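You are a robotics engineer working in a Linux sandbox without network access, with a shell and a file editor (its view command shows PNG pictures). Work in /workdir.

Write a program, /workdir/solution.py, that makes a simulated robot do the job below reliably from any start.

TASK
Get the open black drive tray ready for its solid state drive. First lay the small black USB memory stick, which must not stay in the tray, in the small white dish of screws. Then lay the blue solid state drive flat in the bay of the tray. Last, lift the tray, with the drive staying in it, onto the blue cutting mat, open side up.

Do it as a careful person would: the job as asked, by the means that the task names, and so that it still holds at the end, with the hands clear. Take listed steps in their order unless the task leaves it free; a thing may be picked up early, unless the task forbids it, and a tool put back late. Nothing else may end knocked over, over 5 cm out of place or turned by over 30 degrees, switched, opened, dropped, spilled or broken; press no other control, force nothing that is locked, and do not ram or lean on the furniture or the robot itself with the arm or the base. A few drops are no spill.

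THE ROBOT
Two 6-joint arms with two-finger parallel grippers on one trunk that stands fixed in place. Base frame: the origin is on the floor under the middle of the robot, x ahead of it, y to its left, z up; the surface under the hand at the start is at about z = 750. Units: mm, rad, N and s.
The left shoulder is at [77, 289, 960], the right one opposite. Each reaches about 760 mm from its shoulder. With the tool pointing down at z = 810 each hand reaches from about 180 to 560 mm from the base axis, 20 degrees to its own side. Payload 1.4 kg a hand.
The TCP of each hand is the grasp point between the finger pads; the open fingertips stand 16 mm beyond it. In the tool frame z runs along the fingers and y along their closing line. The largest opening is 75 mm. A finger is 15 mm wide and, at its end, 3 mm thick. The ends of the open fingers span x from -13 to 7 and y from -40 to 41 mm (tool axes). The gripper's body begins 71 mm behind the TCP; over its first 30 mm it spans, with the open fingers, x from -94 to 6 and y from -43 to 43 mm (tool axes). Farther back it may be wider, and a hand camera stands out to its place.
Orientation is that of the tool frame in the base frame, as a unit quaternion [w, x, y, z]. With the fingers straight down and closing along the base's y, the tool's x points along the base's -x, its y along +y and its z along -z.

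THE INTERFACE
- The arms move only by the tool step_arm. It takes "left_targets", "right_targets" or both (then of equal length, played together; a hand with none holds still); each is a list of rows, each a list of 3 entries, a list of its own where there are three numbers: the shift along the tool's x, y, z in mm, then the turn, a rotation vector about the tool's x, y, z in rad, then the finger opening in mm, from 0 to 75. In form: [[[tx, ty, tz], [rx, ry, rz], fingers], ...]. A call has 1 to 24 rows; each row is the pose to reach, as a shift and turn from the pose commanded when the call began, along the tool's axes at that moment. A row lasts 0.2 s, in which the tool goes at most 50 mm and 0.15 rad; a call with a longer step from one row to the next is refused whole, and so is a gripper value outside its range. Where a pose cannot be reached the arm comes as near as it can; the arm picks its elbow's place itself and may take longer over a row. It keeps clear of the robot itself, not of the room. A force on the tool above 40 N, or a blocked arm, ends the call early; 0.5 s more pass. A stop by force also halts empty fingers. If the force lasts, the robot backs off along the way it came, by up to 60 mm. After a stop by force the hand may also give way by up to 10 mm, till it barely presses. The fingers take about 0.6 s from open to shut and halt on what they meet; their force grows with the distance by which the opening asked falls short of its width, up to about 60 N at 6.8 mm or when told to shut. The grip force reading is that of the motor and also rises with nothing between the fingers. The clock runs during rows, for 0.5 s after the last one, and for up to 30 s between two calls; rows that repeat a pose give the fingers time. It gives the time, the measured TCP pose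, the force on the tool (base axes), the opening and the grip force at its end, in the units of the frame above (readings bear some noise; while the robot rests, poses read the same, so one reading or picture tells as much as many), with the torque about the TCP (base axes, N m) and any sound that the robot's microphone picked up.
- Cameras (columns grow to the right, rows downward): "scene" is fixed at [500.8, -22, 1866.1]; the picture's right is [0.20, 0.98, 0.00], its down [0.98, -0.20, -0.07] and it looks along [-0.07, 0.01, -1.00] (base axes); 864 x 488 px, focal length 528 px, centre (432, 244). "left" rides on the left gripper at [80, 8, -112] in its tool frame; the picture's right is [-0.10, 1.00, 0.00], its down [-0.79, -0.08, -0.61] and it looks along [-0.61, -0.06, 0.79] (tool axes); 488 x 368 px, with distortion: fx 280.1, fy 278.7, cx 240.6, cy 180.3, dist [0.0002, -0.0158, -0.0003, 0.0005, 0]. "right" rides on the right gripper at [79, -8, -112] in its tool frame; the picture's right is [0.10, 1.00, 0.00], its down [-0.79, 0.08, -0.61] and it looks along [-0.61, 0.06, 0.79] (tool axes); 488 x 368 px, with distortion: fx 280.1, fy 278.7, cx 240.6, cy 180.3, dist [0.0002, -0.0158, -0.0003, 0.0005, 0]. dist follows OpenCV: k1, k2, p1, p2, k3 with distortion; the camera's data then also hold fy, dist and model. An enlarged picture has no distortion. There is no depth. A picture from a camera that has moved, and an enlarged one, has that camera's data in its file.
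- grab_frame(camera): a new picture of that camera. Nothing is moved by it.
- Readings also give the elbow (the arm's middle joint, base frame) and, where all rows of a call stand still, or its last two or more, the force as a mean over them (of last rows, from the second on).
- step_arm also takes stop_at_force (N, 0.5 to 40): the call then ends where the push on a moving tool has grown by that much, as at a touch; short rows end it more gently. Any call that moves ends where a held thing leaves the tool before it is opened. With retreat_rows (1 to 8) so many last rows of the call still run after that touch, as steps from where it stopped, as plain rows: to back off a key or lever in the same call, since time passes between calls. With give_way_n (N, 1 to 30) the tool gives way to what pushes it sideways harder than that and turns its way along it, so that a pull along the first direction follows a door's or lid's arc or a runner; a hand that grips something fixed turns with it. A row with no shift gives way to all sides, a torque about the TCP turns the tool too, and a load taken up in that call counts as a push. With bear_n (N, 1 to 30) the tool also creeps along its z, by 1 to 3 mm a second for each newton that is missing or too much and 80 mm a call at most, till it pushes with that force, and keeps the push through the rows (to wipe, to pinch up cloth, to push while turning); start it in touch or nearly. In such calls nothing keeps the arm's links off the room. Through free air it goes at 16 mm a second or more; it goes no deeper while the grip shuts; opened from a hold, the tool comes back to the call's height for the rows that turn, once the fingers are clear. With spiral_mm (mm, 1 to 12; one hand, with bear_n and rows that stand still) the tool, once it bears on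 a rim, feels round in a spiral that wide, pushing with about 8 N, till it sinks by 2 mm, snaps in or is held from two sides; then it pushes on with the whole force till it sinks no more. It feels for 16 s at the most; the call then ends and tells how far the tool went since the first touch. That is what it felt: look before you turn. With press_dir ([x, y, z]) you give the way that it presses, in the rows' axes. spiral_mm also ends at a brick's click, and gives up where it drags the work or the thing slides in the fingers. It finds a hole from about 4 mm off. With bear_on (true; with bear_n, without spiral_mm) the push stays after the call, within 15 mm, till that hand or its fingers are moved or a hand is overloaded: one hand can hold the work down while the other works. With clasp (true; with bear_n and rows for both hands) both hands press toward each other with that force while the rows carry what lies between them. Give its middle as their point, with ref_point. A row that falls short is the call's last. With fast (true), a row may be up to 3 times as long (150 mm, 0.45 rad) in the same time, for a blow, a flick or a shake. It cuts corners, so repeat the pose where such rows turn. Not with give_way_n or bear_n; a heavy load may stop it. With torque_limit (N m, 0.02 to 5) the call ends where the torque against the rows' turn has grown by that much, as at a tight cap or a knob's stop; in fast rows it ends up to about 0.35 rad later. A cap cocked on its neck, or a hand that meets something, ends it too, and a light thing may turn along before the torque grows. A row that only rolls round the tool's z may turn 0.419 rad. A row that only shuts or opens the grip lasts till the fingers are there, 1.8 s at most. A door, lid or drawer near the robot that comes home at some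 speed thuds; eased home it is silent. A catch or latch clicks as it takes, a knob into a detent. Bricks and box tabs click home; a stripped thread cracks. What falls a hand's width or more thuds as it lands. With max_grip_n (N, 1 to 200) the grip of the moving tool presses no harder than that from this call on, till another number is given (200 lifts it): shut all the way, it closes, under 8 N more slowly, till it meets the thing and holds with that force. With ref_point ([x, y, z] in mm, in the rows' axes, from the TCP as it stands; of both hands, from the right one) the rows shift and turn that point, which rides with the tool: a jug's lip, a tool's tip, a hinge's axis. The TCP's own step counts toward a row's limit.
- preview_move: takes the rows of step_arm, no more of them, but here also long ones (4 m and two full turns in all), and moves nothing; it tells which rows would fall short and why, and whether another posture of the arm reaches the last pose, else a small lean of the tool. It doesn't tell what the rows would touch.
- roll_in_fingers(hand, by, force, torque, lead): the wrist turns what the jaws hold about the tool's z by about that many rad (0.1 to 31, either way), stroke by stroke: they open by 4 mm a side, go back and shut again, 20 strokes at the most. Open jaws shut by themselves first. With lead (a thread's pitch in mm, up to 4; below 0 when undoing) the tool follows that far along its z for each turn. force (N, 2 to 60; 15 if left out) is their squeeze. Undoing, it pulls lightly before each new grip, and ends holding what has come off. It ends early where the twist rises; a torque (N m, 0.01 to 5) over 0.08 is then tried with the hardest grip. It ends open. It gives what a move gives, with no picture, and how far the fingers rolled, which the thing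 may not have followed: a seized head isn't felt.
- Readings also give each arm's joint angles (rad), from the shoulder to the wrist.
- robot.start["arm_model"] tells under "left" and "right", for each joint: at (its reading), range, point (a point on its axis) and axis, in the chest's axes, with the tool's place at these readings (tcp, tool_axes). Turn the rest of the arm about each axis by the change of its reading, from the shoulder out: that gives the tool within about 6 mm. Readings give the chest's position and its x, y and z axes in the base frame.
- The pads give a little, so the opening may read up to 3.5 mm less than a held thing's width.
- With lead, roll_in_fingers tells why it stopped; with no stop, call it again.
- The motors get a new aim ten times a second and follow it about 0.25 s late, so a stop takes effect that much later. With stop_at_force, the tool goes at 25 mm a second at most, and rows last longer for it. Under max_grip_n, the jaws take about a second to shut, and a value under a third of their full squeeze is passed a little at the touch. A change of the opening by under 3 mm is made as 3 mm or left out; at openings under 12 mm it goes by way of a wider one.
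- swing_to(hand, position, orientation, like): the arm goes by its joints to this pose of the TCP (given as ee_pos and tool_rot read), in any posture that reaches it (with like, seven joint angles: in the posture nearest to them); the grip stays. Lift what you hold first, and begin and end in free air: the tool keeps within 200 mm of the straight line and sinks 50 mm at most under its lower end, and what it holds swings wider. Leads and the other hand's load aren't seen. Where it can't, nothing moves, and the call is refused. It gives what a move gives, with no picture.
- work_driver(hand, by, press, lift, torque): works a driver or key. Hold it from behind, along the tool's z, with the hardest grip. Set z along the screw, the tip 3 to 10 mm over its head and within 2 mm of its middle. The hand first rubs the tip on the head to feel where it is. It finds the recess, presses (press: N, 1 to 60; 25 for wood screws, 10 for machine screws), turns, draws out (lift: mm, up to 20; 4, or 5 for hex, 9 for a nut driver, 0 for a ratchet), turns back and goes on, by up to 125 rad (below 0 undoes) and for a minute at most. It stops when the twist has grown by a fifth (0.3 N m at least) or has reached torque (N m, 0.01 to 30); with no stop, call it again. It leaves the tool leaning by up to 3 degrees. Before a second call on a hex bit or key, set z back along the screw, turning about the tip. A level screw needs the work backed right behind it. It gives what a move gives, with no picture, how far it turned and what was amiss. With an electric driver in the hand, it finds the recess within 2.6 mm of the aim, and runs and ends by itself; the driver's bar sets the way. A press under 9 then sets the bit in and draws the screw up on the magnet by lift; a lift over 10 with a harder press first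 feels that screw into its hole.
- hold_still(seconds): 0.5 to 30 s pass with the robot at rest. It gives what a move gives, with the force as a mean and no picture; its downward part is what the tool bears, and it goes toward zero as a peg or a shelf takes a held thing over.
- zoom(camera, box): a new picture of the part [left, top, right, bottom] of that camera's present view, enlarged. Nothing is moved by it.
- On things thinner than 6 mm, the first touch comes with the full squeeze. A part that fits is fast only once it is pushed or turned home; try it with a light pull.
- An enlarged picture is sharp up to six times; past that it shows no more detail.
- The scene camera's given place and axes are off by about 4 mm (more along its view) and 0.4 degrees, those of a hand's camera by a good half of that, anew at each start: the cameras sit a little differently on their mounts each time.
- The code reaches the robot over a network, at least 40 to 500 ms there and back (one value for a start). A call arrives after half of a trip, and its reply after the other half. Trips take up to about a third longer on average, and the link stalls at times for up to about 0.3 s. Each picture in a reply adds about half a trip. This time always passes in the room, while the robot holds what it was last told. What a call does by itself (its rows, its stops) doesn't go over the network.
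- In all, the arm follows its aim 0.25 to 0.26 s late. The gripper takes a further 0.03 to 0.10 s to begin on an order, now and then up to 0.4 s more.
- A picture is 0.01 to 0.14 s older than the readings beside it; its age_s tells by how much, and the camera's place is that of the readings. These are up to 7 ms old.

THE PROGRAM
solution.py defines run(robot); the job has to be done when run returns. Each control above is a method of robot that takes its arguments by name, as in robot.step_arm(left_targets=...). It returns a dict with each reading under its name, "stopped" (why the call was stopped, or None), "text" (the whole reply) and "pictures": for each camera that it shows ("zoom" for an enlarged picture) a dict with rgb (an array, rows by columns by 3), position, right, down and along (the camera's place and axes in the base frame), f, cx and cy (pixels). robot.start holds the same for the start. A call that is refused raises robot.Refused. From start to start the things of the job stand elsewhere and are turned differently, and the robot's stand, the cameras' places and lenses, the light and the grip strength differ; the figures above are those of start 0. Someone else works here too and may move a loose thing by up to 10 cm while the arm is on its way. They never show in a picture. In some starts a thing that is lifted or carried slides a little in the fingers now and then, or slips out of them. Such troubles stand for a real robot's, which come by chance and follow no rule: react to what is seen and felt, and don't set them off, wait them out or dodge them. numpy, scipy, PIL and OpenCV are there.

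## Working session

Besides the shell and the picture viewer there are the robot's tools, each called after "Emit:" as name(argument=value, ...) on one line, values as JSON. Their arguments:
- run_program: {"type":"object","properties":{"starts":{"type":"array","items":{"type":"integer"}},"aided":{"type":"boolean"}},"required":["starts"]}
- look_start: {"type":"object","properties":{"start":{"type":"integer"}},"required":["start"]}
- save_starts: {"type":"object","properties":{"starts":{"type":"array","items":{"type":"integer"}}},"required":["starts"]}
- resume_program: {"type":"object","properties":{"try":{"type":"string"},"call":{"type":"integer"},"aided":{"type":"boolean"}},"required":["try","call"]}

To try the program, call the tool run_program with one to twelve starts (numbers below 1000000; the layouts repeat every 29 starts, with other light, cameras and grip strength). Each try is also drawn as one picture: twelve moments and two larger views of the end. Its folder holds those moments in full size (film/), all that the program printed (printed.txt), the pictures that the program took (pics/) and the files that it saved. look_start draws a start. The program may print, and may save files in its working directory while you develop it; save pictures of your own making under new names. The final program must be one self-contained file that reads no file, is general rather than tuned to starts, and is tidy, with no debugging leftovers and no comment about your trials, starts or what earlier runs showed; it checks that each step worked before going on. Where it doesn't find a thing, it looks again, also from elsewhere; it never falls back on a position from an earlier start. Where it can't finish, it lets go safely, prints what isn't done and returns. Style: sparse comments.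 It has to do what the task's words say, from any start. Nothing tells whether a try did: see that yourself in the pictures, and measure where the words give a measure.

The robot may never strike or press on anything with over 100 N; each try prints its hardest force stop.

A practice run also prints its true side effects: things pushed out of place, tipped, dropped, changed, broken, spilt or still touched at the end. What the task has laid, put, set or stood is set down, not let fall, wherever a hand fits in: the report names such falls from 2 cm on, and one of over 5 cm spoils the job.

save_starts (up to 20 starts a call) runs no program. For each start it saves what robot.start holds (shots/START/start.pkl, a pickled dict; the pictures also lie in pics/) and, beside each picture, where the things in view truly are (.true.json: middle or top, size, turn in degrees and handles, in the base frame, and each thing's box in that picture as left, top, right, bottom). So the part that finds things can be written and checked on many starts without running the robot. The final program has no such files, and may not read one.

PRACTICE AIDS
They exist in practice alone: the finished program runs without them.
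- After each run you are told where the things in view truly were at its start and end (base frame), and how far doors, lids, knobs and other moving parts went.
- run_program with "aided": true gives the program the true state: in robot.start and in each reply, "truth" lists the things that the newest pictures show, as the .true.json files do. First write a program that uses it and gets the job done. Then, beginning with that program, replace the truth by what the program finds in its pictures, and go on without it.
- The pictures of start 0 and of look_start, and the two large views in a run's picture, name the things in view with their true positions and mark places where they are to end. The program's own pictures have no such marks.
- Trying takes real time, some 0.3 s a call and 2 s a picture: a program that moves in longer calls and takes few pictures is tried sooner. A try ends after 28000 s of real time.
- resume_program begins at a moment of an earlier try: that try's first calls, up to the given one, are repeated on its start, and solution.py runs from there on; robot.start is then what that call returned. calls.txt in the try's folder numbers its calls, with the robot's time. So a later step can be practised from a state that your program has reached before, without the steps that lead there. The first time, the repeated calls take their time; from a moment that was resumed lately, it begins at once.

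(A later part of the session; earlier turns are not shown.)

View /workdir/runs/003_start0/film.png

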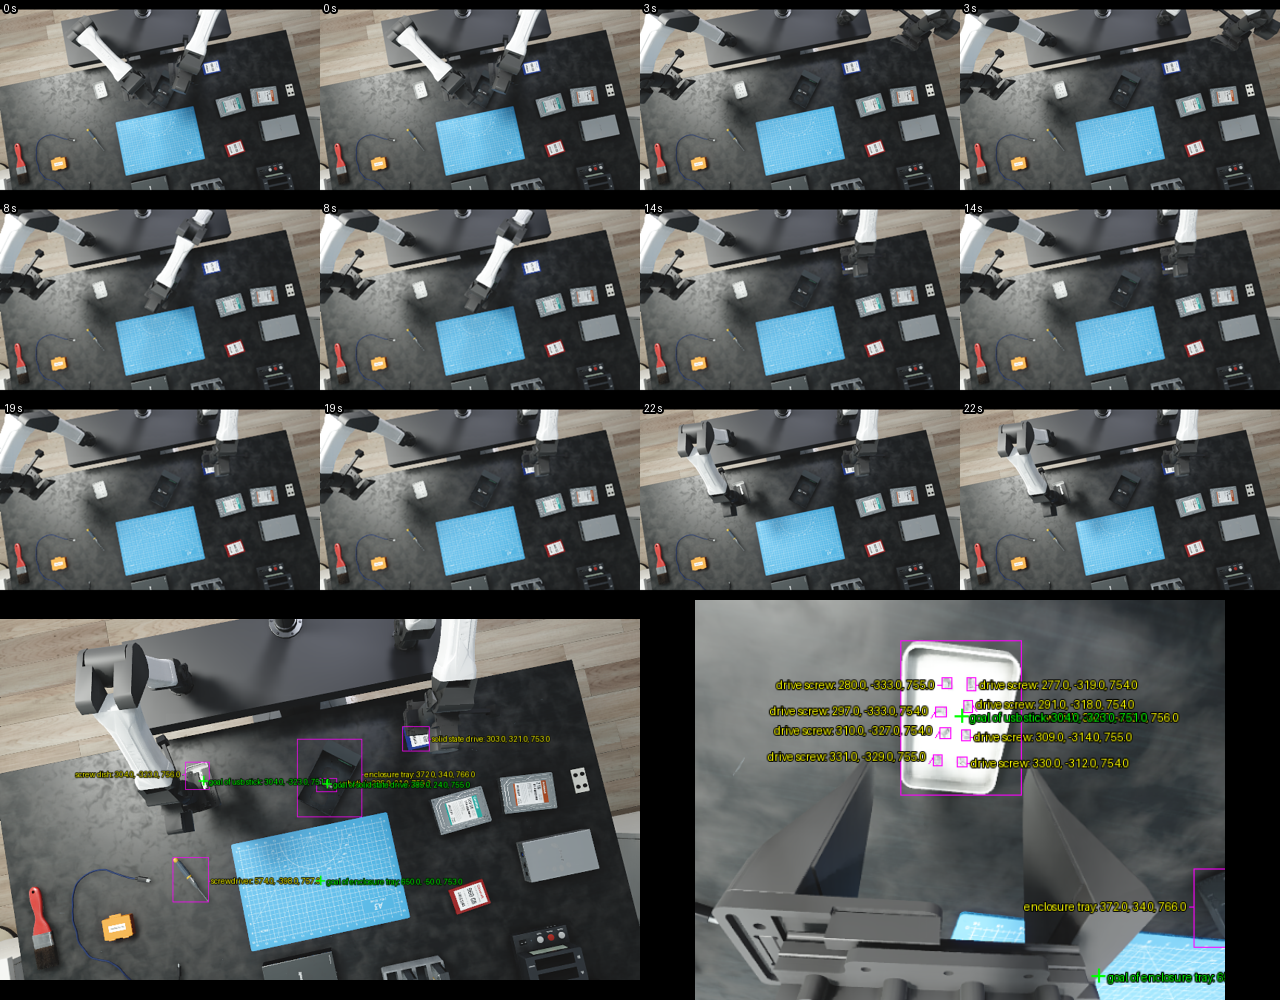

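```bash
cd /workdir; python3 - <<'E'
import cv2, numpy as np
d='runs/003_start0/pics/'
a=[cv2.imread(d+f'{k:03d}_zoom.png') for k in (4,5,6)]
a=[x[:,150:714] for x in a]
cv2.imwrite('dev/a.png',np.hstack(a))
b=[cv2.imread(d+f'{k:03d}_zoom.png')[:368] for k in (8,11,13,16,18,20,26,28)]+[cv2.imread(d+'023_left.png')]
cv2.imwrite('dev/b.png',np.vstack([np.hstack(b[k:k+3]) for k in (0,3,6)]))
E
```

```text
(no output)
```

View /workdir/dev/a.png

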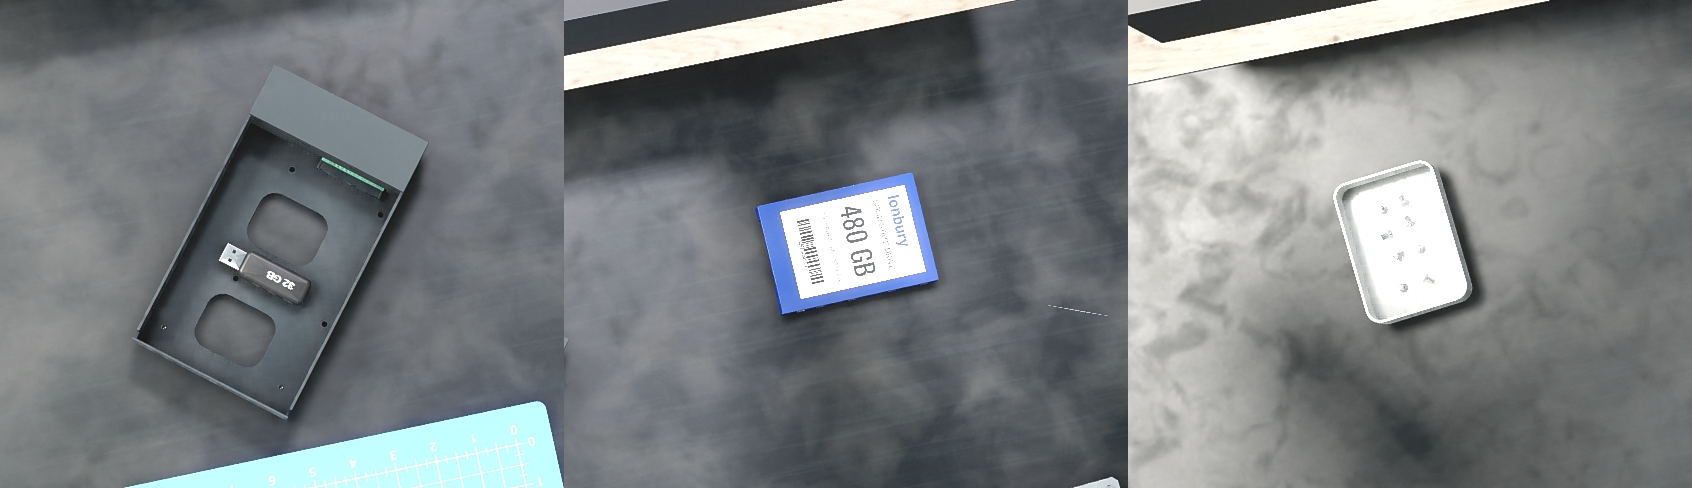

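View /workdir/dev/b.png

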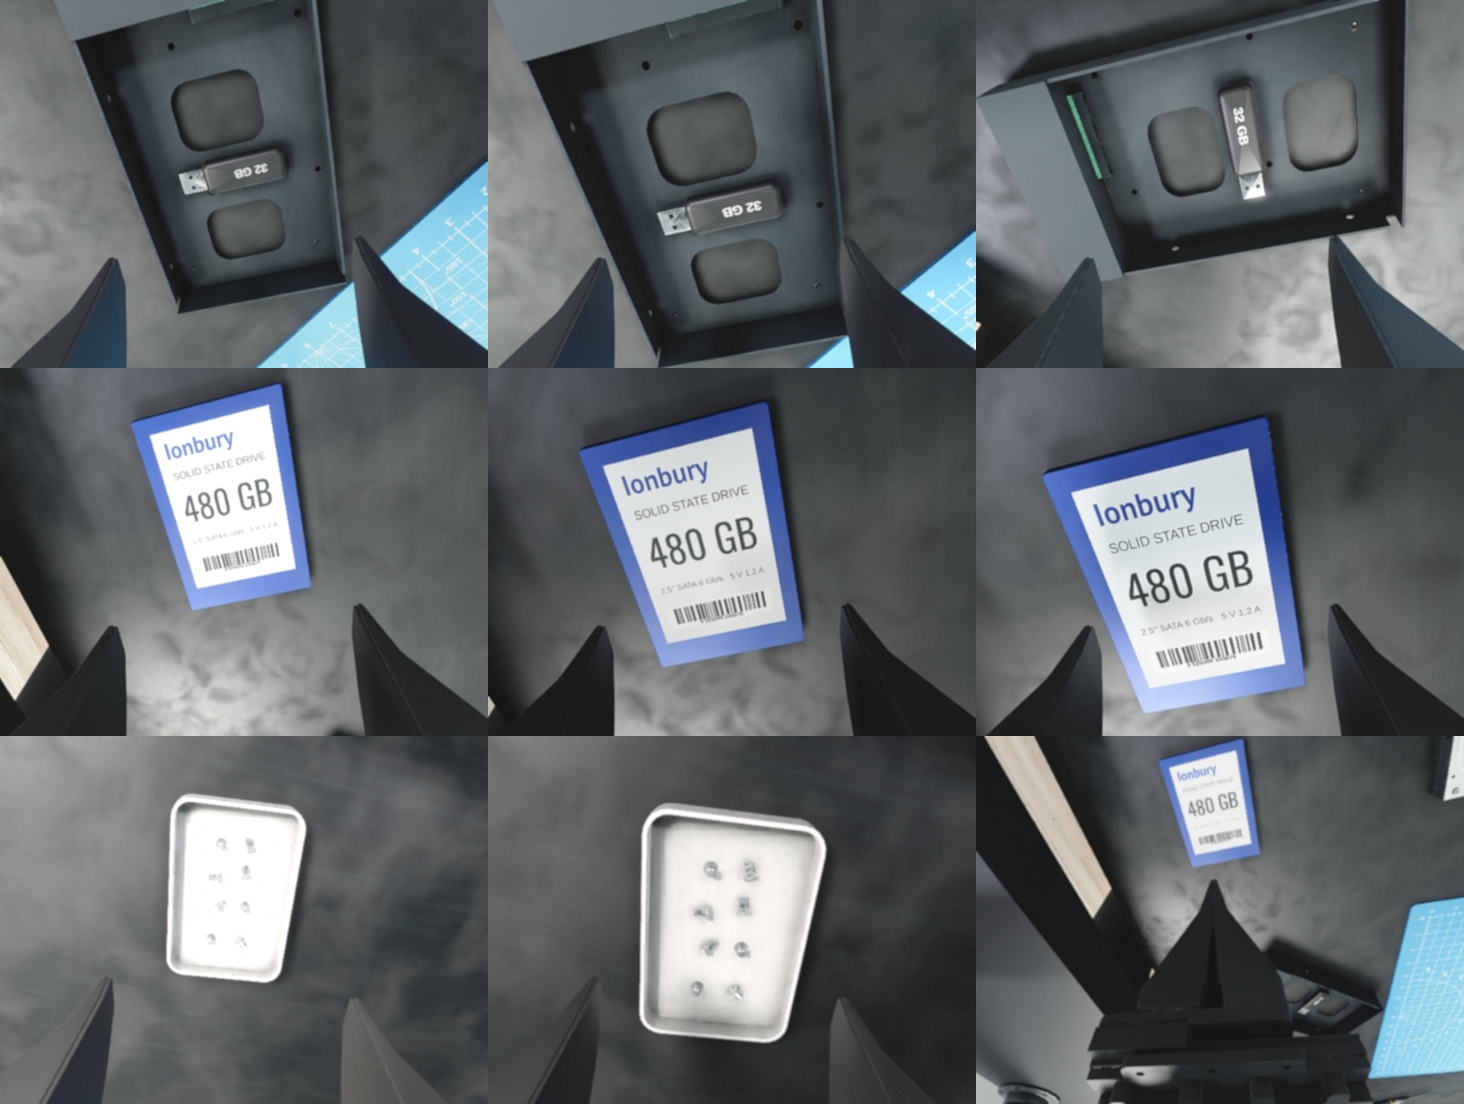

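```bash
cd /workdir; cat > dev/kin.py <<'E'
import numpy as np
import cv2

PI = np.pi


def rotv(v):
    return cv2.Rodrigues(np.asarray(v, float))[0]


def logm(R):
    w = np.array([R[2, 1] - R[1, 2], R[0, 2] - R[2, 0], R[1, 0] - R[0, 1]]) / 2
    s, c = np.linalg.norm(w), (np.trace(R) - 1) / 2
    if c < -0.99:
        return cv2.Rodrigues(np.ascontiguousarray(R))[0].ravel()
    return w if s < 1e-9 else w / s * np.arctan2(s, c)


def rz(a):
    return rotv([0, 0, a])


def pose(R=None, p=(0, 0, 0)):
    T = np.eye(4)
    if R is not None:
        T[:3, :3] = R
    T[:3, 3] = p
    return T


def inv(T):
    return pose(T[:3, :3].T, -T[:3, :3].T @ T[:3, 3])


def apply(T, P):
    return np.asarray(P, float) @ T[:3, :3].T + T[:3, 3]


def wrap(a):
    return (a + PI) % (2 * PI) - PI


def nearest_rotation(M):
    u, _, vt = np.linalg.svd(M)
    return u @ vt


def quat_pose(p, q):
    w, v = q[0], np.array(q[1:], float)
    n = np.linalg.norm(v)
    return pose(rotv(v / max(n, 1e-9) * 2 * np.arctan2(n, w)), p)


def down(yaw, pitch=0.0):
    return rz(yaw) @ np.diag([-1.0, 1, -1]) @ rotv([0, -pitch, 0])


class Chain:
    MIDDLE = np.array([0, 0, PI / 2, 0, PI / 2, 0])

    def __init__(self, model, chest):
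        use = [i for i, a in enumerate(model['axis']) if np.linalg.norm(a) > 0.5]
        self.use = use
        self.q0 = np.array(model['at'])[use]
        self.limits = np.array(model['range'])[use]
        self.points = np.array(model['point'])[use] + chest
        axes = np.array(model['axis'])[use]
        self.axes = axes / np.linalg.norm(axes, axis=1)[:, None]
        self.T0 = pose(nearest_rotation(np.array(model['tool_axes']).T), np.array(model['tcp']) + chest)
        T, p, a = self.fk(self.MIDDLE, True)
        self.base = p[0, :2]
        self.sign = np.sign([a[0, 2], a[4, 2], a[5, 0]])
        self.R0 = np.round(T[:3, :3])
        wrist = np.array([p[4, 0], p[4, 1], p[5, 2]])
        self.wrist = apply(inv(T), wrist)
        self.shoulder = np.array([p[1, 0] - p[0, 0], p[1, 2]])
        self.upper = p[2, 2] - p[1, 2]
        fore = p[3] - p[2]
        self.fore, self.crook = np.hypot(fore[0], fore[2]), np.arctan2(fore[2], fore[0])
        self.hand = wrist[0] - p[3, 0]

    def fk(self, q, full=False):
        T, points, axes = np.eye(4), [], []
        for p, a, d in zip(self.points, self.axes, q - self.q0):
            points.append(apply(T, p))
            axes.append(T[:3, :3] @ a)
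            R = rotv(a * d)
            T = T @ pose(R, p - R @ p)
        return (T @ self.T0, np.array(points), np.array(axes)) if full else T @ self.T0

    def ik(self, T):
        """Joint angles for a pose, and how far the nearest joint is from its end (below 0: out of reach)."""
        w = apply(T, self.wrist)
        dx, dy = w[:2] - self.base
        azimuth = np.arctan2(dy, dx)
        M = rz(-azimuth) @ T[:3, :3] @ self.R0.T
        dip = np.arctan2(-M[2, 0], M[0, 0])
        swing = np.arcsin(np.clip(M[1, 0], -1, 1))
        roll = np.arctan2(-M[1, 2], M[1, 1])
        r = np.hypot(dx, dy) - self.hand * np.cos(dip) - self.shoulder[0]
        h = w[2] + self.hand * np.sin(dip) - self.shoulder[1]
        c = (r * r + h * h - self.upper ** 2 - self.fore ** 2) / (2 * self.upper * self.fore)
        bend = np.arccos(np.clip(c, -1, 1))
        q2 = np.arctan2(r, h) - np.arctan2(self.fore * np.sin(bend), self.upper + self.fore * np.cos(bend))
        q3 = bend + self.crook
        q = np.array([azimuth * self.sign[0], q2, q3, dip - q2 - q3 + PI / 2,
                      PI / 2 + swing * self.sign[1], roll * self.sign[2]])
        room = min((q - self.limits[:, 0]).min(), (self.limits[:, 1] - q).min(), bend - 0.3 if c < 1 else 0.7 - c)
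        return q, room
E
cat > dev/collect_main.py <<'E'

import pickle
np.set_printoptions(precision=2, suppress=True, linewidth=160)
def run(robot):
    s = robot.start
    H = ('left','right')
    ch = {h: Chain(s['arm_model'][h], np.array(s['chest position'])) for h in H}
    cmd = {h: quat_pose(s[h+'_ee_pos'], s[h+'_tool_rot']) for h in H}
    grip = {'left':75,'right':75}
    log = []; last=[s]
    def rec(tag, r):
        log.append((tag, r, {h: cmd[h].copy() for h in H})); return r
    def path(h, T, n=None):
        c = ch[h]; A = cmd[h]
        qa, qb = c.ik(A)[0], c.ik(T)[0]
        n = n or int(np.ceil(max(np.linalg.norm(T[:3,3]-A[:3,3])/30, np.abs(qa-qb).sum()/0.2, np.abs(qa-qb).max()/0.09, 1)))
        out=[]
        for k in range(1,n+1):
            t=k/n
            F = c.fk(qa+(qb-qa)*t); F[2,3] = A[2,3]+(T[2,3]-A[2,3])*t
            out.append(F)
        out[-1]=T
        return out
    def go(tag, h, T, g=None):
        if g is not None: grip[h]=g
        P = path(h,T)
        for k in range(0,len(P),24):
            rows=[]
            for F in P[k:k+24]:
                D = inv(cmd[h])@F
                rows.append([D[:3,3].tolist(), logm(D[:3,:3]).tolist(), grip[h]])
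            r = robot.step_arm(**{h+'_targets':rows}); cmd[h]=F
            if r['stopped']: print(tag, r['stopped'])
        last[0]=r
        return rec(tag+':'+h, r)
    tr = {t['name']: t for t in s['truth']}
    park = {'left':pose(down(1.0),[230,500,980]), 'right':pose(down(-1.0),[230,-500,980])}
    for h in H: go('park',h,park[h])
    r = rec('scene', robot.grab_frame(camera='scene'))
    p = r['pictures']['scene']
    def proj(p, X):
        d = np.array(X)-p['position']
        return p['cx']+p['f']*d@p['right']/(d@p['along']), p['cy']+p['f']*d@p['down']/(d@p['along'])
    for nm,w in (('enclosure tray',260),('enclosure tray',115),('solid state drive',110),('screw dish',110)):
        u,v = proj(p, tr[nm]['centre']); w = w*p['f']/(p['position'][2]-750)
        rec('sz:'+nm, robot.zoom(camera='scene', box=[max(0,int(u-w)),max(0,int(v-w)),min(864,int(u+w)),min(488,int(v+w))]))
    def best(h, c, yaws, dz, back=0):
        out=[]
        for yaw in yaws:
            for pitch in np.radians([0,10,20,30]):
                T = pose(down(yaw,pitch), c+[0,0,dz])@pose(None,[back,0,0])
                q,room = ch[h].ik(T)
                cam = apply(T,[80,0,-112])
                out.append((min(room,0.15)*10-pitch-0.1*abs(q[5])-(5 if cam[0]<190 else 0),yaw,pitch))
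        return max(out)[1:]
    def views(tag,h,c,yaws,hs):
        yaw,pitch = best(h,c,yaws,100)
        go(tag+'_over',h,pose(down(yaw,pitch),c+[0,0,170])@pose(None,[25,0,0]))
        for dz,back in hs:
            go(tag,h,pose(down(yaw,pitch),c+[0,0,dz])@pose(None,[back,0,0]))
            rec('full:'+tag+':'+h, robot.grab_frame(camera=h))
            rec('zoom:'+tag+':'+h, robot.zoom(camera=h, box=[84,0,404,240]))
        go(tag+'_up',h,pose(down(yaw,pitch),c+[0,0,170]))
    m = np.array(tr['blue cutting mat']['top'])
    for h in H:
        b = ch[h].base; d = m[:2]-b; yaw = np.arctan2(d[1],d[0])
        T = pose(down(yaw,np.radians(25)), np.r_[m[:2]-d/np.linalg.norm(d)*190, 880])
        go('mat',h,T)
        rec('full:mat:'+h, robot.grab_frame(camera=h))
        rec('zoom:mat:'+h, robot.zoom(camera=h, box=[130,90,350,255]))
        go('matshut',h,T,g=20); rec('wait',robot.hold_still(seconds=0.6))
        rec('zoom:mat20:'+h, robot.zoom(camera=h, box=[130,90,350,255]))
        go('matopen',h,T,g=75)
        def yw(n,off=0):
            a = np.radians(tr[n]['yaw'])+off; return [a,a+PI]
        if h=='left':
            views('ssd',h,np.array(tr['solid state drive']['centre']),yw('solid state drive'),[(120,25),(45,0)])
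            views('bay',h,np.array(tr['black enclosure tray bay']['top']),yw('enclosure tray'),[(130,35),(65,0)])
        else:
            views('stick',h,np.array(tr['usb stick']['centre']),yw('usb stick'),[(130,25),(60,0)])
            views('dish',h,np.array(tr['screw dish']['centre']),yw('screw dish'),[(110,20),(50,0)])
        go('park',h,park[h])
    pickle.dump(log, open('log.pkl','wb'))
E
cat dev/kin.py dev/collect_main.py > solution.py
python3 - <<'E'
import sys; sys.path.insert(0,'/workdir/dev')
from kin import *
import pickle
np.set_printoptions(precision=3,suppress=True,linewidth=160)
for i in (0,1,5):
  s=pickle.load(open(f'/workdir/shots/{i}/start.pkl','rb'))
  for h in('left','right'):
    c=Chain(s['arm_model'][h],np.array(s['chest position']))
    print(c.ik(quat_pose(s[h+'_ee_pos'],s[h+'_tool_rot'])),s[h+'_joint angles'])
    q=np.array([0.3,0.5,1.2,0.8,1.2,-1.5]); print(c.ik(c.fk(q)))
E
head -c 600 runs/003_start0/printed.txt >/dev/null; grep -o "{'stopped.\{0,500\}" runs/003_start0/printed.txt | head -2
```

```text
(array([0.552, 0.287, 1.502, 1.345, 1.563, 0.548]), np.float64(0.19064502944670036)) [0.552, 0.284, 0.0, 1.504, 1.344, 1.564, 0.548]
(array([ 0.3,  0.5,  1.2,  0.8,  1.2, -1.5]), np.float64(0.5593657890681136))
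(array([0.6  , 0.375, 1.437, 1.321, 1.575, 0.598]), np.float64(0.2149170145104382)) [0.602, 0.375, 0.0, 1.436, 1.321, 1.576, 0.6]
(array([ 0.3,  0.5,  1.2,  0.8,  1.2, -1.5]), np.float64(0.5594574903048797))
(array([ 0.01 ,  0.405,  1.504,  1.234,  1.579, -0.002]), np.float64(0.3016566462215391)) [0.009, 0.407, 0.0, 1.503, 1.236, 1.58, -0.002]
(array([ 0.3,  0.5,  1.2,  0.8,  1.2, -1.5]), np.float64(0.559330853290638))
(array([0.639, 0.451, 1.436, 1.254, 1.576, 0.641]), np.float64(0.2823120578309375)) [0.641, 0.454, 0.0, 1.433, 1.257, 1.578, 0.641]
(array([ 0.3,  0.5,  1.2,  0.8,  1.2, -1.5]), np.float64(0.5596082578779913))
(array([0.761, 0.274, 1.583, 1.275, 1.563, 0.759]), np.float64(0.2612039782218152)) [0.759, 0.274, 0.0, 1.585, 1.274, 1.562, 0.757]
(array([ 0.3,  0.5,  1.2,  0.8,  1.2, -1.5]), np.float64(0.5595282800175658))
(array([0.227, 0.167, 1.81 , 1.159, 1.566, 0.227]), np.float64(0.37687424840109207)) [0.227, 0.168, 0.0, 1.81, 1.159, 1.564, 0.227]
(array([ 0.3,  0.5,  1.2,  0.8,  1.2, -1.5]), np.float64(0.5595282384487321))
{'stopped': None, 'text': 'left hand would fall short: row 2 (row 2: joint 4 at its end (1 is at the shoulder); short by 500.0 mm and 0.0 rad; no clear posture reaches the last pose from here)', 'left hand would fall short': 'row 2 (row 2: joint 4 at its end (1 is at the shoulder); short by 500.0 mm and 0.0 rad; no clear posture reaches the last pose from here)', 'truth': [{'name': 'usb stick', 'centre': [388.0, 21.0, 759.0], 'size': [58.0, 18.0, 9.0], 'yaw': -129.0, 'tilt': 0, 'foot_top_z': [755.0, 764.
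```

Emit:
run_program(starts=[1,2,3,4,5,6], aided=true)

```text
start 1: the program ran to its end; ended at 92 s after 56 calls; force stops 0; side effects: none; picture: runs/004_start1/film.png
truly, at the start (base frame, mm): usb stick middle [264.0, 64.0, 759.0], turned -177.0 degrees; white screw dish top [342.0, -90.0, 751.0], turned 144.0 degrees; solid state drive middle [381.0, 328.0, 753.0], turned -178.0 degrees; black enclosure tray bay top [264.0, 68.0, 755.0], turned 93.0 degrees; enclosure tray middle [263.0, 84.0, 766.0], turned 93.0 degrees; blue cutting mat top [650.0, 0.0, 753.0], turned -90.0 degrees; drive screw middle [325.0, -69.0, 754.0], turned -79.0 degrees; drive screw middle [318.0, -82.0, 755.0], turned -128.0 degrees; drive screw middle [335.0, -78.0, 754.0], turned 39.0 degrees; drive screw middle [330.0, -93.0, 754.0], turned -3.0 degrees; drive screw middle [352.0, -87.0, 755.0], turned -178.0 degrees; screw dish middle [342.0, -90.0, 756.0], turned 144.0 degrees; drive screw middle [344.0, -98.0, 754.0], turned -14.0 degrees; drive screw middle [369.0, -99.0, 754.0], turned -107.0 degrees; drive screw middle [358.0, -113.0, 755.0], turned 171.0 degrees; hard drive middle [535.0, 425.0, 763.0], turned -86.0 degrees
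truly, at the end (base frame, mm): usb stick middle [264.0, 64.0, 759.0], turned -177.0 degrees; white screw dish top [342.0, -90.0, 751.0], turned 144.0 degrees; solid state drive middle [381.0, 328.0, 753.0], turned -178.0 degrees; black enclosure tray bay top [264.0, 68.0, 755.0], turned 93.0 degrees; enclosure tray middle [263.0, 84.0, 766.0], turned 93.0 degrees; blue cutting mat top [650.0, 0.0, 753.0], turned -90.0 degrees; hard drive middle [535.0, 425.0, 763.0], turned -86.0 degrees; hard drive middle [525.0, 620.0, 763.0], turned -95.0 degrees; square usb plug middle [546.0, -481.0, 756.0], turned 160.0 degrees; screwdriver middle [574.0, -348.0, 757.0], turned -153.0 degrees
truly, parts that move: grey enclosure power switch turns from -12 (shut) to 12 (open) degrees: -12 at the start, -12 to -12 on the way, -12 at the end

start 2: the program ran to its end; ended at 65 s after 55 calls; force stops 0; side effects: none; picture: runs/004_start2/film.png
truly, at the start (base frame, mm): usb stick middle [408.0, 51.0, 759.0], turned 11.0 degrees; white screw dish top [480.0, -195.0, 751.0], turned 168.0 degrees; solid state drive middle [370.0, 234.0, 753.0], turned -31.0 degrees; black enclosure tray bay top [409.0, 47.0, 755.0], turned -79.0 degrees; enclosure tray middle [412.0, 31.0, 766.0], turned -79.0 degrees; blue cutting mat top [700.0, -100.0, 753.0], turned -90.0 degrees; black enclosure power switch middle [438.0, -60.0, 767.0], turned to -12.0 degrees (shut -12.0, open 12.0); screw dish middle [480.0, -195.0, 756.0], turned 168.0 degrees; hard drive middle [585.0, 325.0, 763.0], turned -86.0 degrees
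truly, at the end (base frame, mm): usb stick middle [408.0, 51.0, 759.0], turned 11.0 degrees; white screw dish top [480.0, -195.0, 751.0], turned 168.0 degrees; solid state drive middle [370.0, 234.0, 753.0], turned -31.0 degrees; black enclosure tray bay top [409.0, 47.0, 755.0], turned -79.0 degrees; enclosure tray middle [412.0, 31.0, 766.0], turned -79.0 degrees; blue cutting mat top [700.0, -100.0, 753.0], turned -90.0 degrees; hard drive middle [575.0, 520.0, 763.0], turned -95.0 degrees; screwdriver middle [624.0, -448.0, 757.0], turned -153.0 degrees; square usb plug middle [596.0, -581.0, 756.0], turned 160.0 degrees; drive screw middle [455.0, -197.0, 755.0], turned -104.0 degrees; drive screw middle [470.0, -203.0, 754.0], turned 21.0 degrees; drive screw middle [456.0, -183.0, 754.0], turned -56.0 degrees; plastic backing card middle [570.0, 685.0, 750.0], turned 0.0 degrees
truly, parts that move: black enclosure power switch turns from -12 (shut) to 12 (open) degrees: -12 at the start, -12 to -12 on the way, -12 at the end

start 3: the program ran to its end; ended at 71 s after 56 calls; force stops 0; side effects: none; picture: runs/004_start3/film.png
truly, at the start (base frame, mm): usb stick middle [431.0, 59.0, 759.0], turned -8.0 degrees; white screw dish top [275.0, -235.0, 751.0], turned -20.0 degrees; solid state drive middle [317.0, 294.0, 753.0], turned -108.0 degrees; black enclosure tray bay top [430.0, 55.0, 755.0], turned -98.0 degrees; enclosure tray middle [428.0, 39.0, 766.0], turned -98.0 degrees; blue cutting mat top [650.0, 0.0, 753.0], turned -90.0 degrees; black enclosure power switch middle [422.0, -56.0, 767.0], turned to -12.0 degrees (shut -12.0, open 12.0); drive screw middle [253.0, -218.0, 755.0], turned 7.0 degrees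; drive screw middle [271.0, -228.0, 754.0], turned -178.0 degrees; drive screw middle [247.0, -234.0, 754.0], turned 89.0 degrees; screw dish middle [275.0, -235.0, 756.0], turned -20.0 degrees; drive screw middle [266.0, -241.0, 755.0], turned 18.0 degrees; drive screw middle [285.0, -245.0, 754.0], turned -125.0 degrees; hard drive middle [535.0, 425.0, 763.0], turned -86.0 degrees; cutting mat middle [649.0, 1.0, 751.0], turned -90.0 degrees
truly, at the end (base frame, mm): usb stick middle [431.0, 59.0, 759.0], turned -8.0 degrees; white screw dish top [275.0, -235.0, 751.0], turned -20.0 degrees; solid state drive middle [317.0, 294.0, 753.0], turned -108.0 degrees; black enclosure tray bay top [430.0, 55.0, 755.0], turned -98.0 degrees; enclosure tray middle [428.0, 39.0, 766.0], turned -98.0 degrees; blue cutting mat top [650.0, 0.0, 753.0], turned -90.0 degrees; drive screw middle [297.0, -250.0, 754.0], turned 116.0 degrees; drive screw middle [285.0, -245.0, 754.0], turned -125.0 degrees; drive screw middle [266.0, -241.0, 755.0], turned 18.0 degrees; drive screw middle [247.0, -234.0, 754.0], turned 89.0 degrees; screw dish middle [275.0, -235.0, 756.0], turned -20.0 degrees; drive screw middle [300.0, -236.0, 755.0], turned 68.0 degrees; drive screw middle [271.0, -228.0, 754.0], turned -178.0 degrees; drive screw middle [286.0, -229.0, 754.0], turned -167.0 degrees; drive screw middle [253.0, -218.0, 755.0], turned 7.0 degrees; hard drive middle [535.0, 425.0, 763.0], turned -86.0 degrees
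truly, parts that move: black enclosure power switch turns from -12 (shut) to 12 (open) degrees: -12 at the start, -12 to -12 on the way, -12 at the end

start 4: the program ran to its end; ended at 71 s after 55 calls; force stops 0; side effects: none; picture: runs/004_start4/film.png
truly, at the start (base frame, mm): usb stick middle [285.0, -69.0, 759.0], turned 142.0 degrees; white screw dish top [366.0, -305.0, 751.0], turned -79.0 degrees; solid state drive middle [292.0, 202.0, 753.0], turned -51.0 degrees; black enclosure tray bay top [287.0, -66.0, 755.0], turned 52.0 degrees; enclosure tray middle [297.0, -53.0, 766.0], turned 52.0 degrees; blue cutting mat top [650.0, -100.0, 753.0], turned -90.0 degrees; drive screw middle [352.0, -281.0, 754.0], turned 30.0 degrees; drive screw middle [369.0, -278.0, 755.0], turned -52.0 degrees; black enclosure power switch middle [349.0, 26.0, 767.0], turned to -12.0 degrees (shut -12.0, open 12.0); drive screw middle [357.0, -301.0, 755.0], turned -41.0 degrees; drive screw middle [370.0, -298.0, 754.0], turned 123.0 degrees; screw dish middle [366.0, -305.0, 756.0], turned -79.0 degrees; drive screw middle [377.0, -311.0, 754.0], turned 134.0 degrees; drive screw middle [362.0, -319.0, 754.0], turned 176.0 degrees; drive screw middle [365.0, -332.0, 754.0], turned 58.0 degrees; drive screw middle [378.0, -328.0, 755.0], turned 9.0 degrees
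truly, at the end (base frame, mm): usb stick middle [285.0, -69.0, 759.0], turned 142.0 degrees; white screw dish top [366.0, -305.0, 751.0], turned -79.0 degrees; solid state drive middle [292.0, 202.0, 753.0], turned -51.0 degrees; black enclosure tray bay top [287.0, -66.0, 755.0], turned 52.0 degrees; enclosure tray middle [297.0, -53.0, 766.0], turned 52.0 degrees; blue cutting mat top [650.0, -100.0, 753.0], turned -90.0 degrees; drive screw middle [365.0, -332.0, 754.0], turned 58.0 degrees; drive screw middle [362.0, -319.0, 754.0], turned 176.0 degrees; drive screw middle [378.0, -328.0, 755.0], turned 9.0 degrees; drive screw middle [357.0, -301.0, 755.0], turned -41.0 degrees; screw dish middle [366.0, -305.0, 756.0], turned -79.0 degrees; drive screw middle [377.0, -311.0, 754.0], turned 134.0 degrees; drive screw middle [370.0, -298.0, 754.0], turned 123.0 degrees; drive screw middle [352.0, -281.0, 754.0], turned 30.0 degrees; drive screw middle [369.0, -278.0, 755.0], turned -52.0 degrees; hard drive middle [525.0, 520.0, 763.0], turned -95.0 degrees
truly, parts that move: black enclosure power switch turns from -12 (shut) to 12 (open) degrees: -12 at the start, -12 to -12 on the way, -12 at the end

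start 5: the program ran to its end; ended at 76 s after 56 calls; force stops 0; side effects: none; picture: runs/004_start5/film.png
truly, at the start (base frame, mm): usb stick middle [320.0, -24.0, 759.0], turned -35.0 degrees; white screw dish top [284.0, -288.0, 751.0], turned 59.0 degrees; solid state drive middle [225.0, 139.0, 753.0], turned 111.0 degrees; black enclosure tray bay top [318.0, -27.0, 755.0], turned -125.0 degrees; enclosure tray middle [309.0, -40.0, 766.0], turned -125.0 degrees; blue cutting mat top [650.0, -50.0, 753.0], turned -90.0 degrees; drive screw middle [303.0, -269.0, 754.0], turned -164.0 degrees; drive screw middle [290.0, -263.0, 755.0], turned 148.0 degrees; drive screw middle [296.0, -280.0, 754.0], turned -45.0 degrees; drive screw middle [280.0, -277.0, 754.0], turned -88.0 degrees; screw dish middle [284.0, -288.0, 756.0], turned 59.0 degrees; drive screw middle [288.0, -298.0, 755.0], turned 98.0 degrees; drive screw middle [277.0, -291.0, 754.0], turned -98.0 degrees; drive screw middle [263.0, -306.0, 755.0], turned 87.0 degrees; drive screw middle [278.0, -315.0, 754.0], turned 169.0 degrees; black enclosure power switch middle [261.0, -122.0, 767.0], turned to -12.0 degrees (shut -12.0, open 12.0)
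truly, at the end (base frame, mm): usb stick middle [320.0, -24.0, 759.0], turned -35.0 degrees; white screw dish top [284.0, -288.0, 751.0], turned 59.0 degrees; solid state drive middle [282.0, 121.0, 753.0], turned 112.0 degrees; black enclosure tray bay top [318.0, -27.0, 755.0], turned -125.0 degrees; enclosure tray middle [309.0, -40.0, 766.0], turned -125.0 degrees; blue cutting mat top [650.0, -50.0, 753.0], turned -90.0 degrees; drive screw middle [278.0, -315.0, 754.0], turned 169.0 degrees; drive screw middle [263.0, -306.0, 755.0], turned 87.0 degrees; drive screw middle [288.0, -298.0, 755.0], turned 98.0 degrees; drive screw middle [277.0, -291.0, 754.0], turned -98.0 degrees; screw dish middle [284.0, -288.0, 756.0], turned 59.0 degrees; drive screw middle [296.0, -280.0, 754.0], turned -45.0 degrees; drive screw middle [280.0, -277.0, 754.0], turned -88.0 degrees; drive screw middle [303.0, -269.0, 754.0], turned -164.0 degrees; drive screw middle [290.0, -263.0, 755.0], turned 148.0 degrees; hard drive middle [525.0, 570.0, 763.0], turned -95.0 degrees
truly, parts that move: black enclosure power switch turns from -12 (shut) to 12 (open) degrees: -12 at the start, -12 to -12 on the way, -12 at the end

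start 6: the program ran to its end; ended at 65 s after 55 calls; force stops 0; side effects: none; picture: runs/004_start6/film.png
truly, at the start (base frame, mm): usb stick middle [288.0, -10.0, 759.0], turned 106.0 degrees; white screw dish top [338.0, -349.0, 751.0], turned 10.0 degrees; solid state drive middle [347.0, 326.0, 753.0], turned 51.0 degrees; black enclosure tray bay top [291.0, -8.0, 755.0], turned 16.0 degrees; enclosure tray middle [307.0, -4.0, 766.0], turned 16.0 degrees; blue cutting mat top [650.0, -50.0, 753.0], turned -90.0 degrees; drive screw middle [361.0, -337.0, 755.0], turned 98.0 degrees; drive screw middle [344.0, -338.0, 754.0], turned -137.0 degrees; drive screw middle [331.0, -345.0, 754.0], turned -148.0 degrees; screw dish middle [338.0, -349.0, 756.0], turned 10.0 degrees; drive screw middle [365.0, -351.0, 754.0], turned 147.0 degrees; drive screw middle [352.0, -353.0, 754.0], turned -95.0 degrees; drive screw middle [333.0, -358.0, 755.0], turned 48.0 degrees; hard drive middle [535.0, 375.0, 763.0], turned -86.0 degrees; cutting mat middle [649.0, -49.0, 751.0], turned -90.0 degrees; screwdriver middle [574.0, -398.0, 757.0], turned -153.0 degrees
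truly, at the end (base frame, mm): usb stick middle [288.0, -10.0, 759.0], turned 106.0 degrees; white screw dish top [338.0, -349.0, 751.0], turned 10.0 degrees; solid state drive middle [402.0, 409.0, 753.0], turned 48.0 degrees; black enclosure tray bay top [291.0, -8.0, 755.0], turned 16.0 degrees; enclosure tray middle [307.0, -4.0, 766.0], turned 16.0 degrees; blue cutting mat top [650.0, -50.0, 753.0], turned -90.0 degrees; drive screw middle [313.0, -362.0, 754.0], turned 119.0 degrees; drive screw middle [310.0, -345.0, 755.0], turned 37.0 degrees; drive screw middle [333.0, -358.0, 755.0], turned 48.0 degrees; drive screw middle [331.0, -345.0, 754.0], turned -148.0 degrees; screw dish middle [338.0, -349.0, 756.0], turned 10.0 degrees; drive screw middle [352.0, -353.0, 754.0], turned -95.0 degrees; drive screw middle [344.0, -338.0, 754.0], turned -137.0 degrees; drive screw middle [365.0, -351.0, 754.0], turned 147.0 degrees; drive screw middle [361.0, -337.0, 755.0], turned 98.0 degrees; hard drive middle [525.0, 570.0, 763.0], turned -95.0 degrees
truly, parts that move: screw box lid turns from 0 (shut) to 150 (open) degrees: -0 at the start, -0 to -0 on the way, -0 at the end
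```

```bash
cd /workdir; cat runs/004_start*/printed.txt; cat > dev/util.py <<'E'
import sys; sys.path.insert(0,'/workdir/dev')
import pickle, numpy as np, cv2, glob, os, json
np.set_printoptions(precision=2,suppress=True,linewidth=170)
def load(run): return pickle.load(open(f'/workdir/runs/{run}/log.pkl','rb'))
def pics(log, pat):
    out=[]
    for e in log:
        if e[0].startswith(pat) and e[1]['pictures']:
            out.append((e[0],e[1],list(e[1]['pictures'].values())[0]))
    return out
def sheet(ims, n, path, size=None):
    if size is None: size=(max(i.shape[1] for i in ims),max(i.shape[0] for i in ims))
    o=[]
    for i in ims:
        s=min(size[0]/i.shape[1],size[1]/i.shape[0])
        if abs(s-1)>0.02: i=cv2.resize(i,None,fx=s,fy=s,interpolation=cv2.INTER_AREA if s<1 else cv2.INTER_CUBIC)
        c=np.zeros((size[1],size[0],3),np.uint8); i=i[:size[1],:size[0]]; c[:i.shape[0],:i.shape[1]]=i; o.append(c)
    while len(o)%n: o.append(np.zeros_like(o[0]))
    cv2.imwrite(path,np.vstack([np.hstack(o[k:k+n]) for k in range(0,len(o),n)])[:,:,::-1])
E
python3 - <<'E'
import sys; sys.path.insert(0,'/workdir/dev')
from util import *
ims=[]
for s in (1,2,3,4,5,6):
    L=load(f'004_start{s}')
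    ims+= [pics(L,'zoom:mat:')[s%2][2]['rgb'], pics(L,'zoom:bay')[0][2]['rgb'],pics(L,'zoom:stick')[0][2]['rgb'],pics(L,'sz:encl')[1][2]['rgb']]
sheet(ims,4,'dev/a.png',(366,276))
E
```

```text
(no output)
```

View /workdir/dev/a.png

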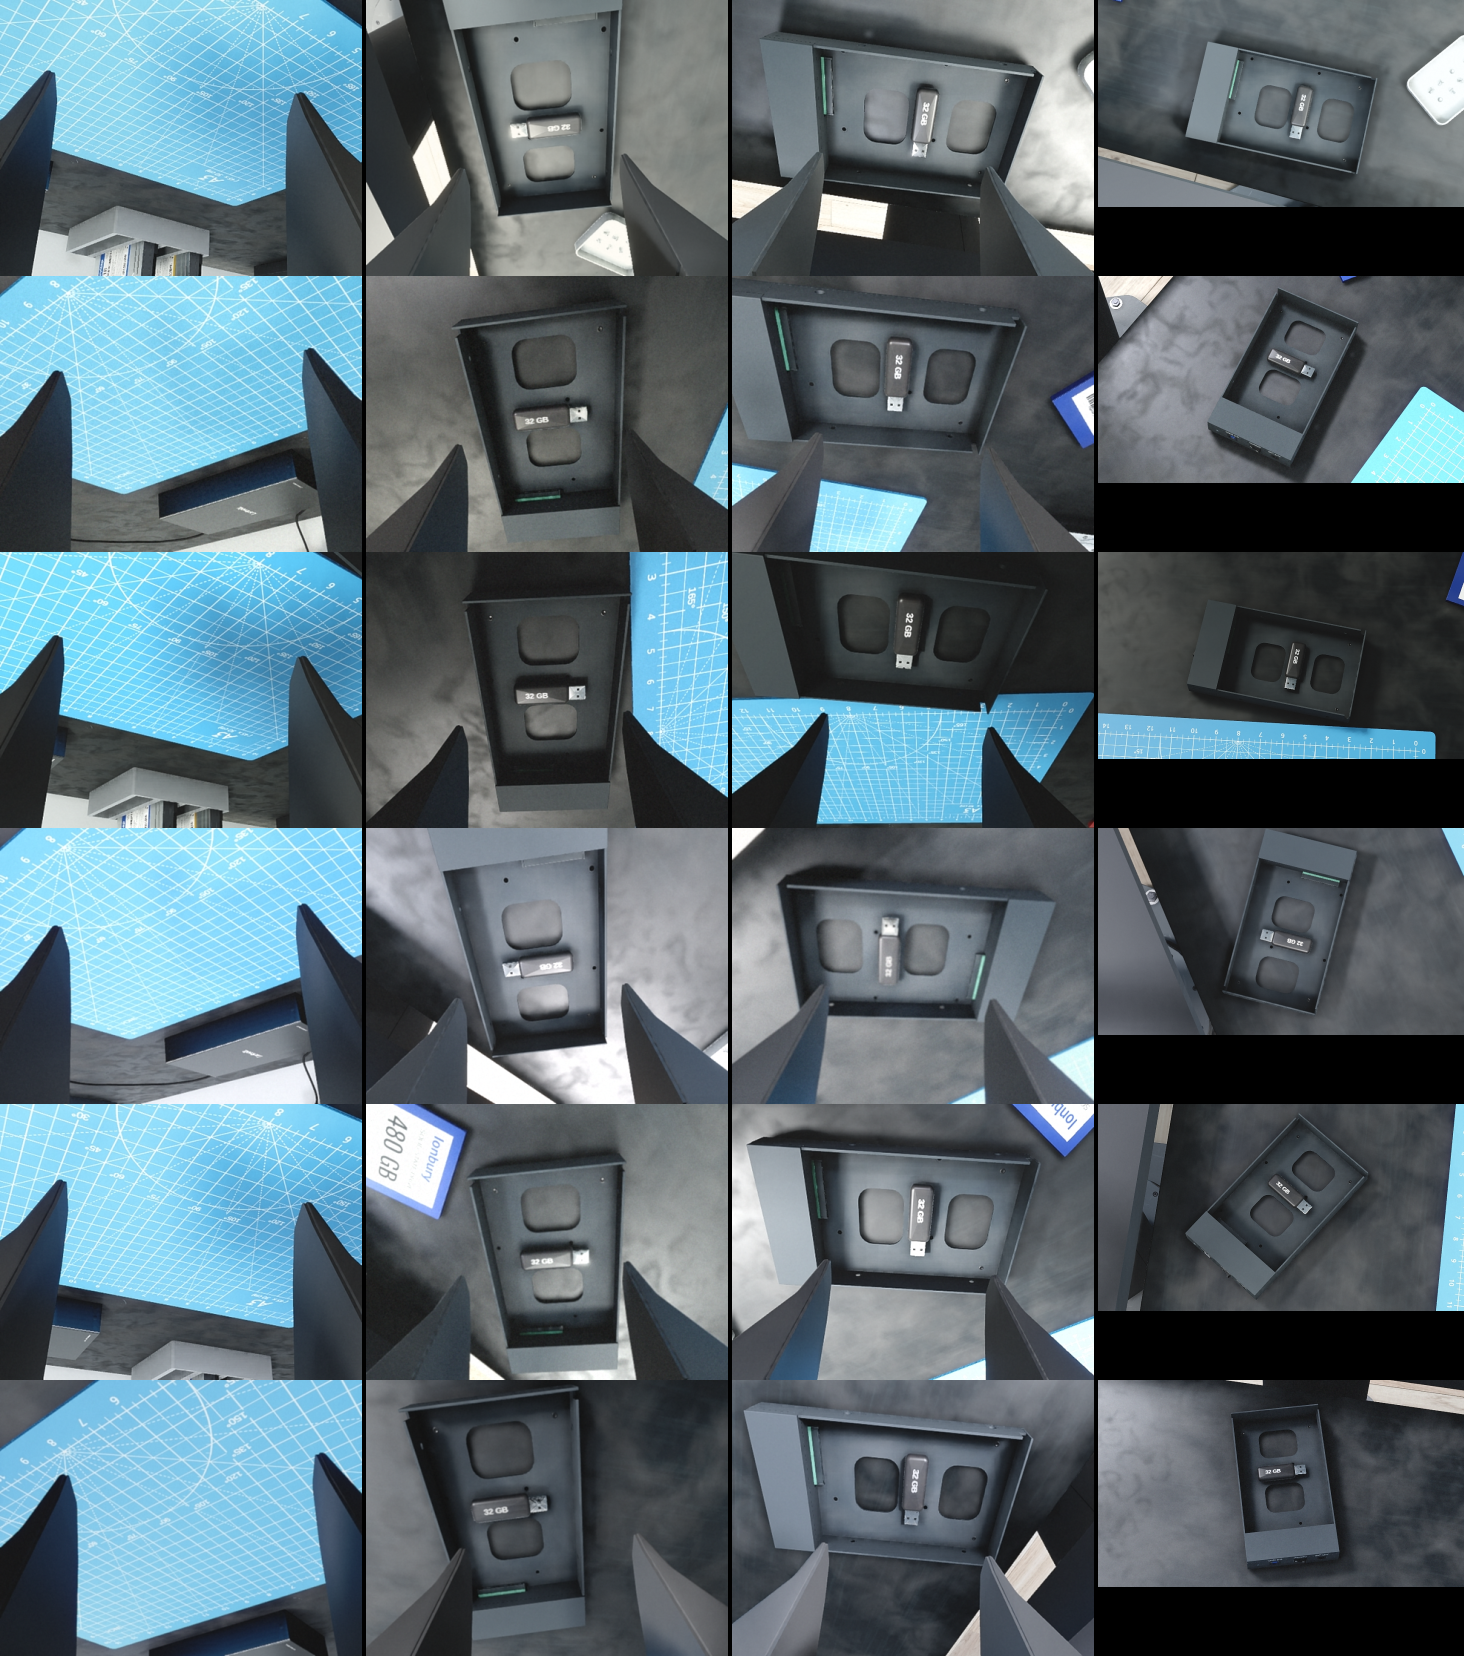

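```bash
cd /workdir; cat > dev/view.py <<'E'
from kin import *


class View:
    """A picture with its lens and its place (camera to base)."""

    def __init__(self, pic, T=None):
        self.rgb = np.ascontiguousarray(pic['rgb'])
        self.h, self.w = self.rgb.shape[:2]
        axes = np.array([pic['right'], pic['down'], pic['along']], float).T
        self.T = pose(nearest_rotation(axes), pic['position']) if T is None else T
        self.f = np.array([pic['f'], pic.get('fy', pic['f'])], float)
        self.c = np.array([pic['cx'], pic['cy']], float) - 0.5
        self.dist = np.array(pic.get('dist', np.zeros(5)), float)

    def pixels(self, C):
        z = np.maximum(C[..., 2], 1.0)
        x, y = np.clip(C[..., 0] / z, -1.6, 1.6), np.clip(C[..., 1] / z, -1.6, 1.6)
        if self.dist.any():
            k1, k2, p1, p2, k3 = self.dist
            r = x * x + y * y
            k = 1 + r * (k1 + r * (k2 + r * k3))
            x, y = x * k + 2 * p1 * x * y + p2 * (r + 2 * x * x), y * k + 2 * p2 * x * y + p1 * (r + 2 * y * y)
        return np.stack([x, y], -1) * self.f + self.c

    def project(self, P):
        return self.pixels(apply(inv(self.T), P))

    def on_plane(self, uv, z):
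        xy = (np.asarray(uv, float) - self.c) / self.f
        d = np.concatenate([xy, np.ones_like(xy[..., :1])], -1) @ self.T[:3, :3].T
        return self.T[:3, 3] + d * ((z - self.T[2, 3]) / d[..., 2])[..., None]

    def plan(self, image, F, xs, ys, z=0.0):
        """The image as it lies on the plane z of frame F; rows follow ys, columns xs."""
        X, Y = np.meshgrid(xs, ys)
        uv = self.project(apply(F, np.stack([X, Y, np.full_like(X, z, dtype=float)], -1))).astype(np.float32)
        return cv2.remap(image, uv[..., 0], uv[..., 1], cv2.INTER_LINEAR)
E
python3 - <<'E'
import sys; sys.path.insert(0,'/workdir/dev')
from util import *
from view import *
def grid(im,x0,y0,s):
    im=im.copy()
    for x in range(-100,101,10):
        u=int((x-x0)*s)
        if 0<=u<im.shape[1]: cv2.line(im,(u,0),(u,8),(255,255,0)); cv2.putText(im,str(x),(u-10,20),0,0.35,(255,255,0))
    for y in range(-100,101,10):
        v=int((y-y0)*s)
        if 0<=v<im.shape[0]: cv2.line(im,(0,v),(8,v),(255,255,0)); cv2.putText(im,str(y),(10,v+3),0,0.35,(255,255,0))
    return im
ims=[]
for s in (1,4):
    L=load(f'004_start{s}'); tag,r,p=pics(L,'sz:encl')[1]
    t={x['name']:x for x in r['truth']}['enclosure tray']
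    F=pose(rz(np.radians(t['yaw'])),t['centre'][:2]+[750]); v=View(p)
    print(apply(inv(F),v.T[:3,3]))
    for z in (5,31):
        im=v.plan(v.rgb,F,np.arange(-110,110,.25),np.arange(-70,70,.25),z)
        ims.append(grid((255*(im/255)**0.7).astype(np.uint8),-110,-70,4))
sheet(ims,2,'dev/a.png')
E
```

```text
[ -67.28   63.31 1094.6 ]
[-165.73 -102.33 1424.8 ]
```

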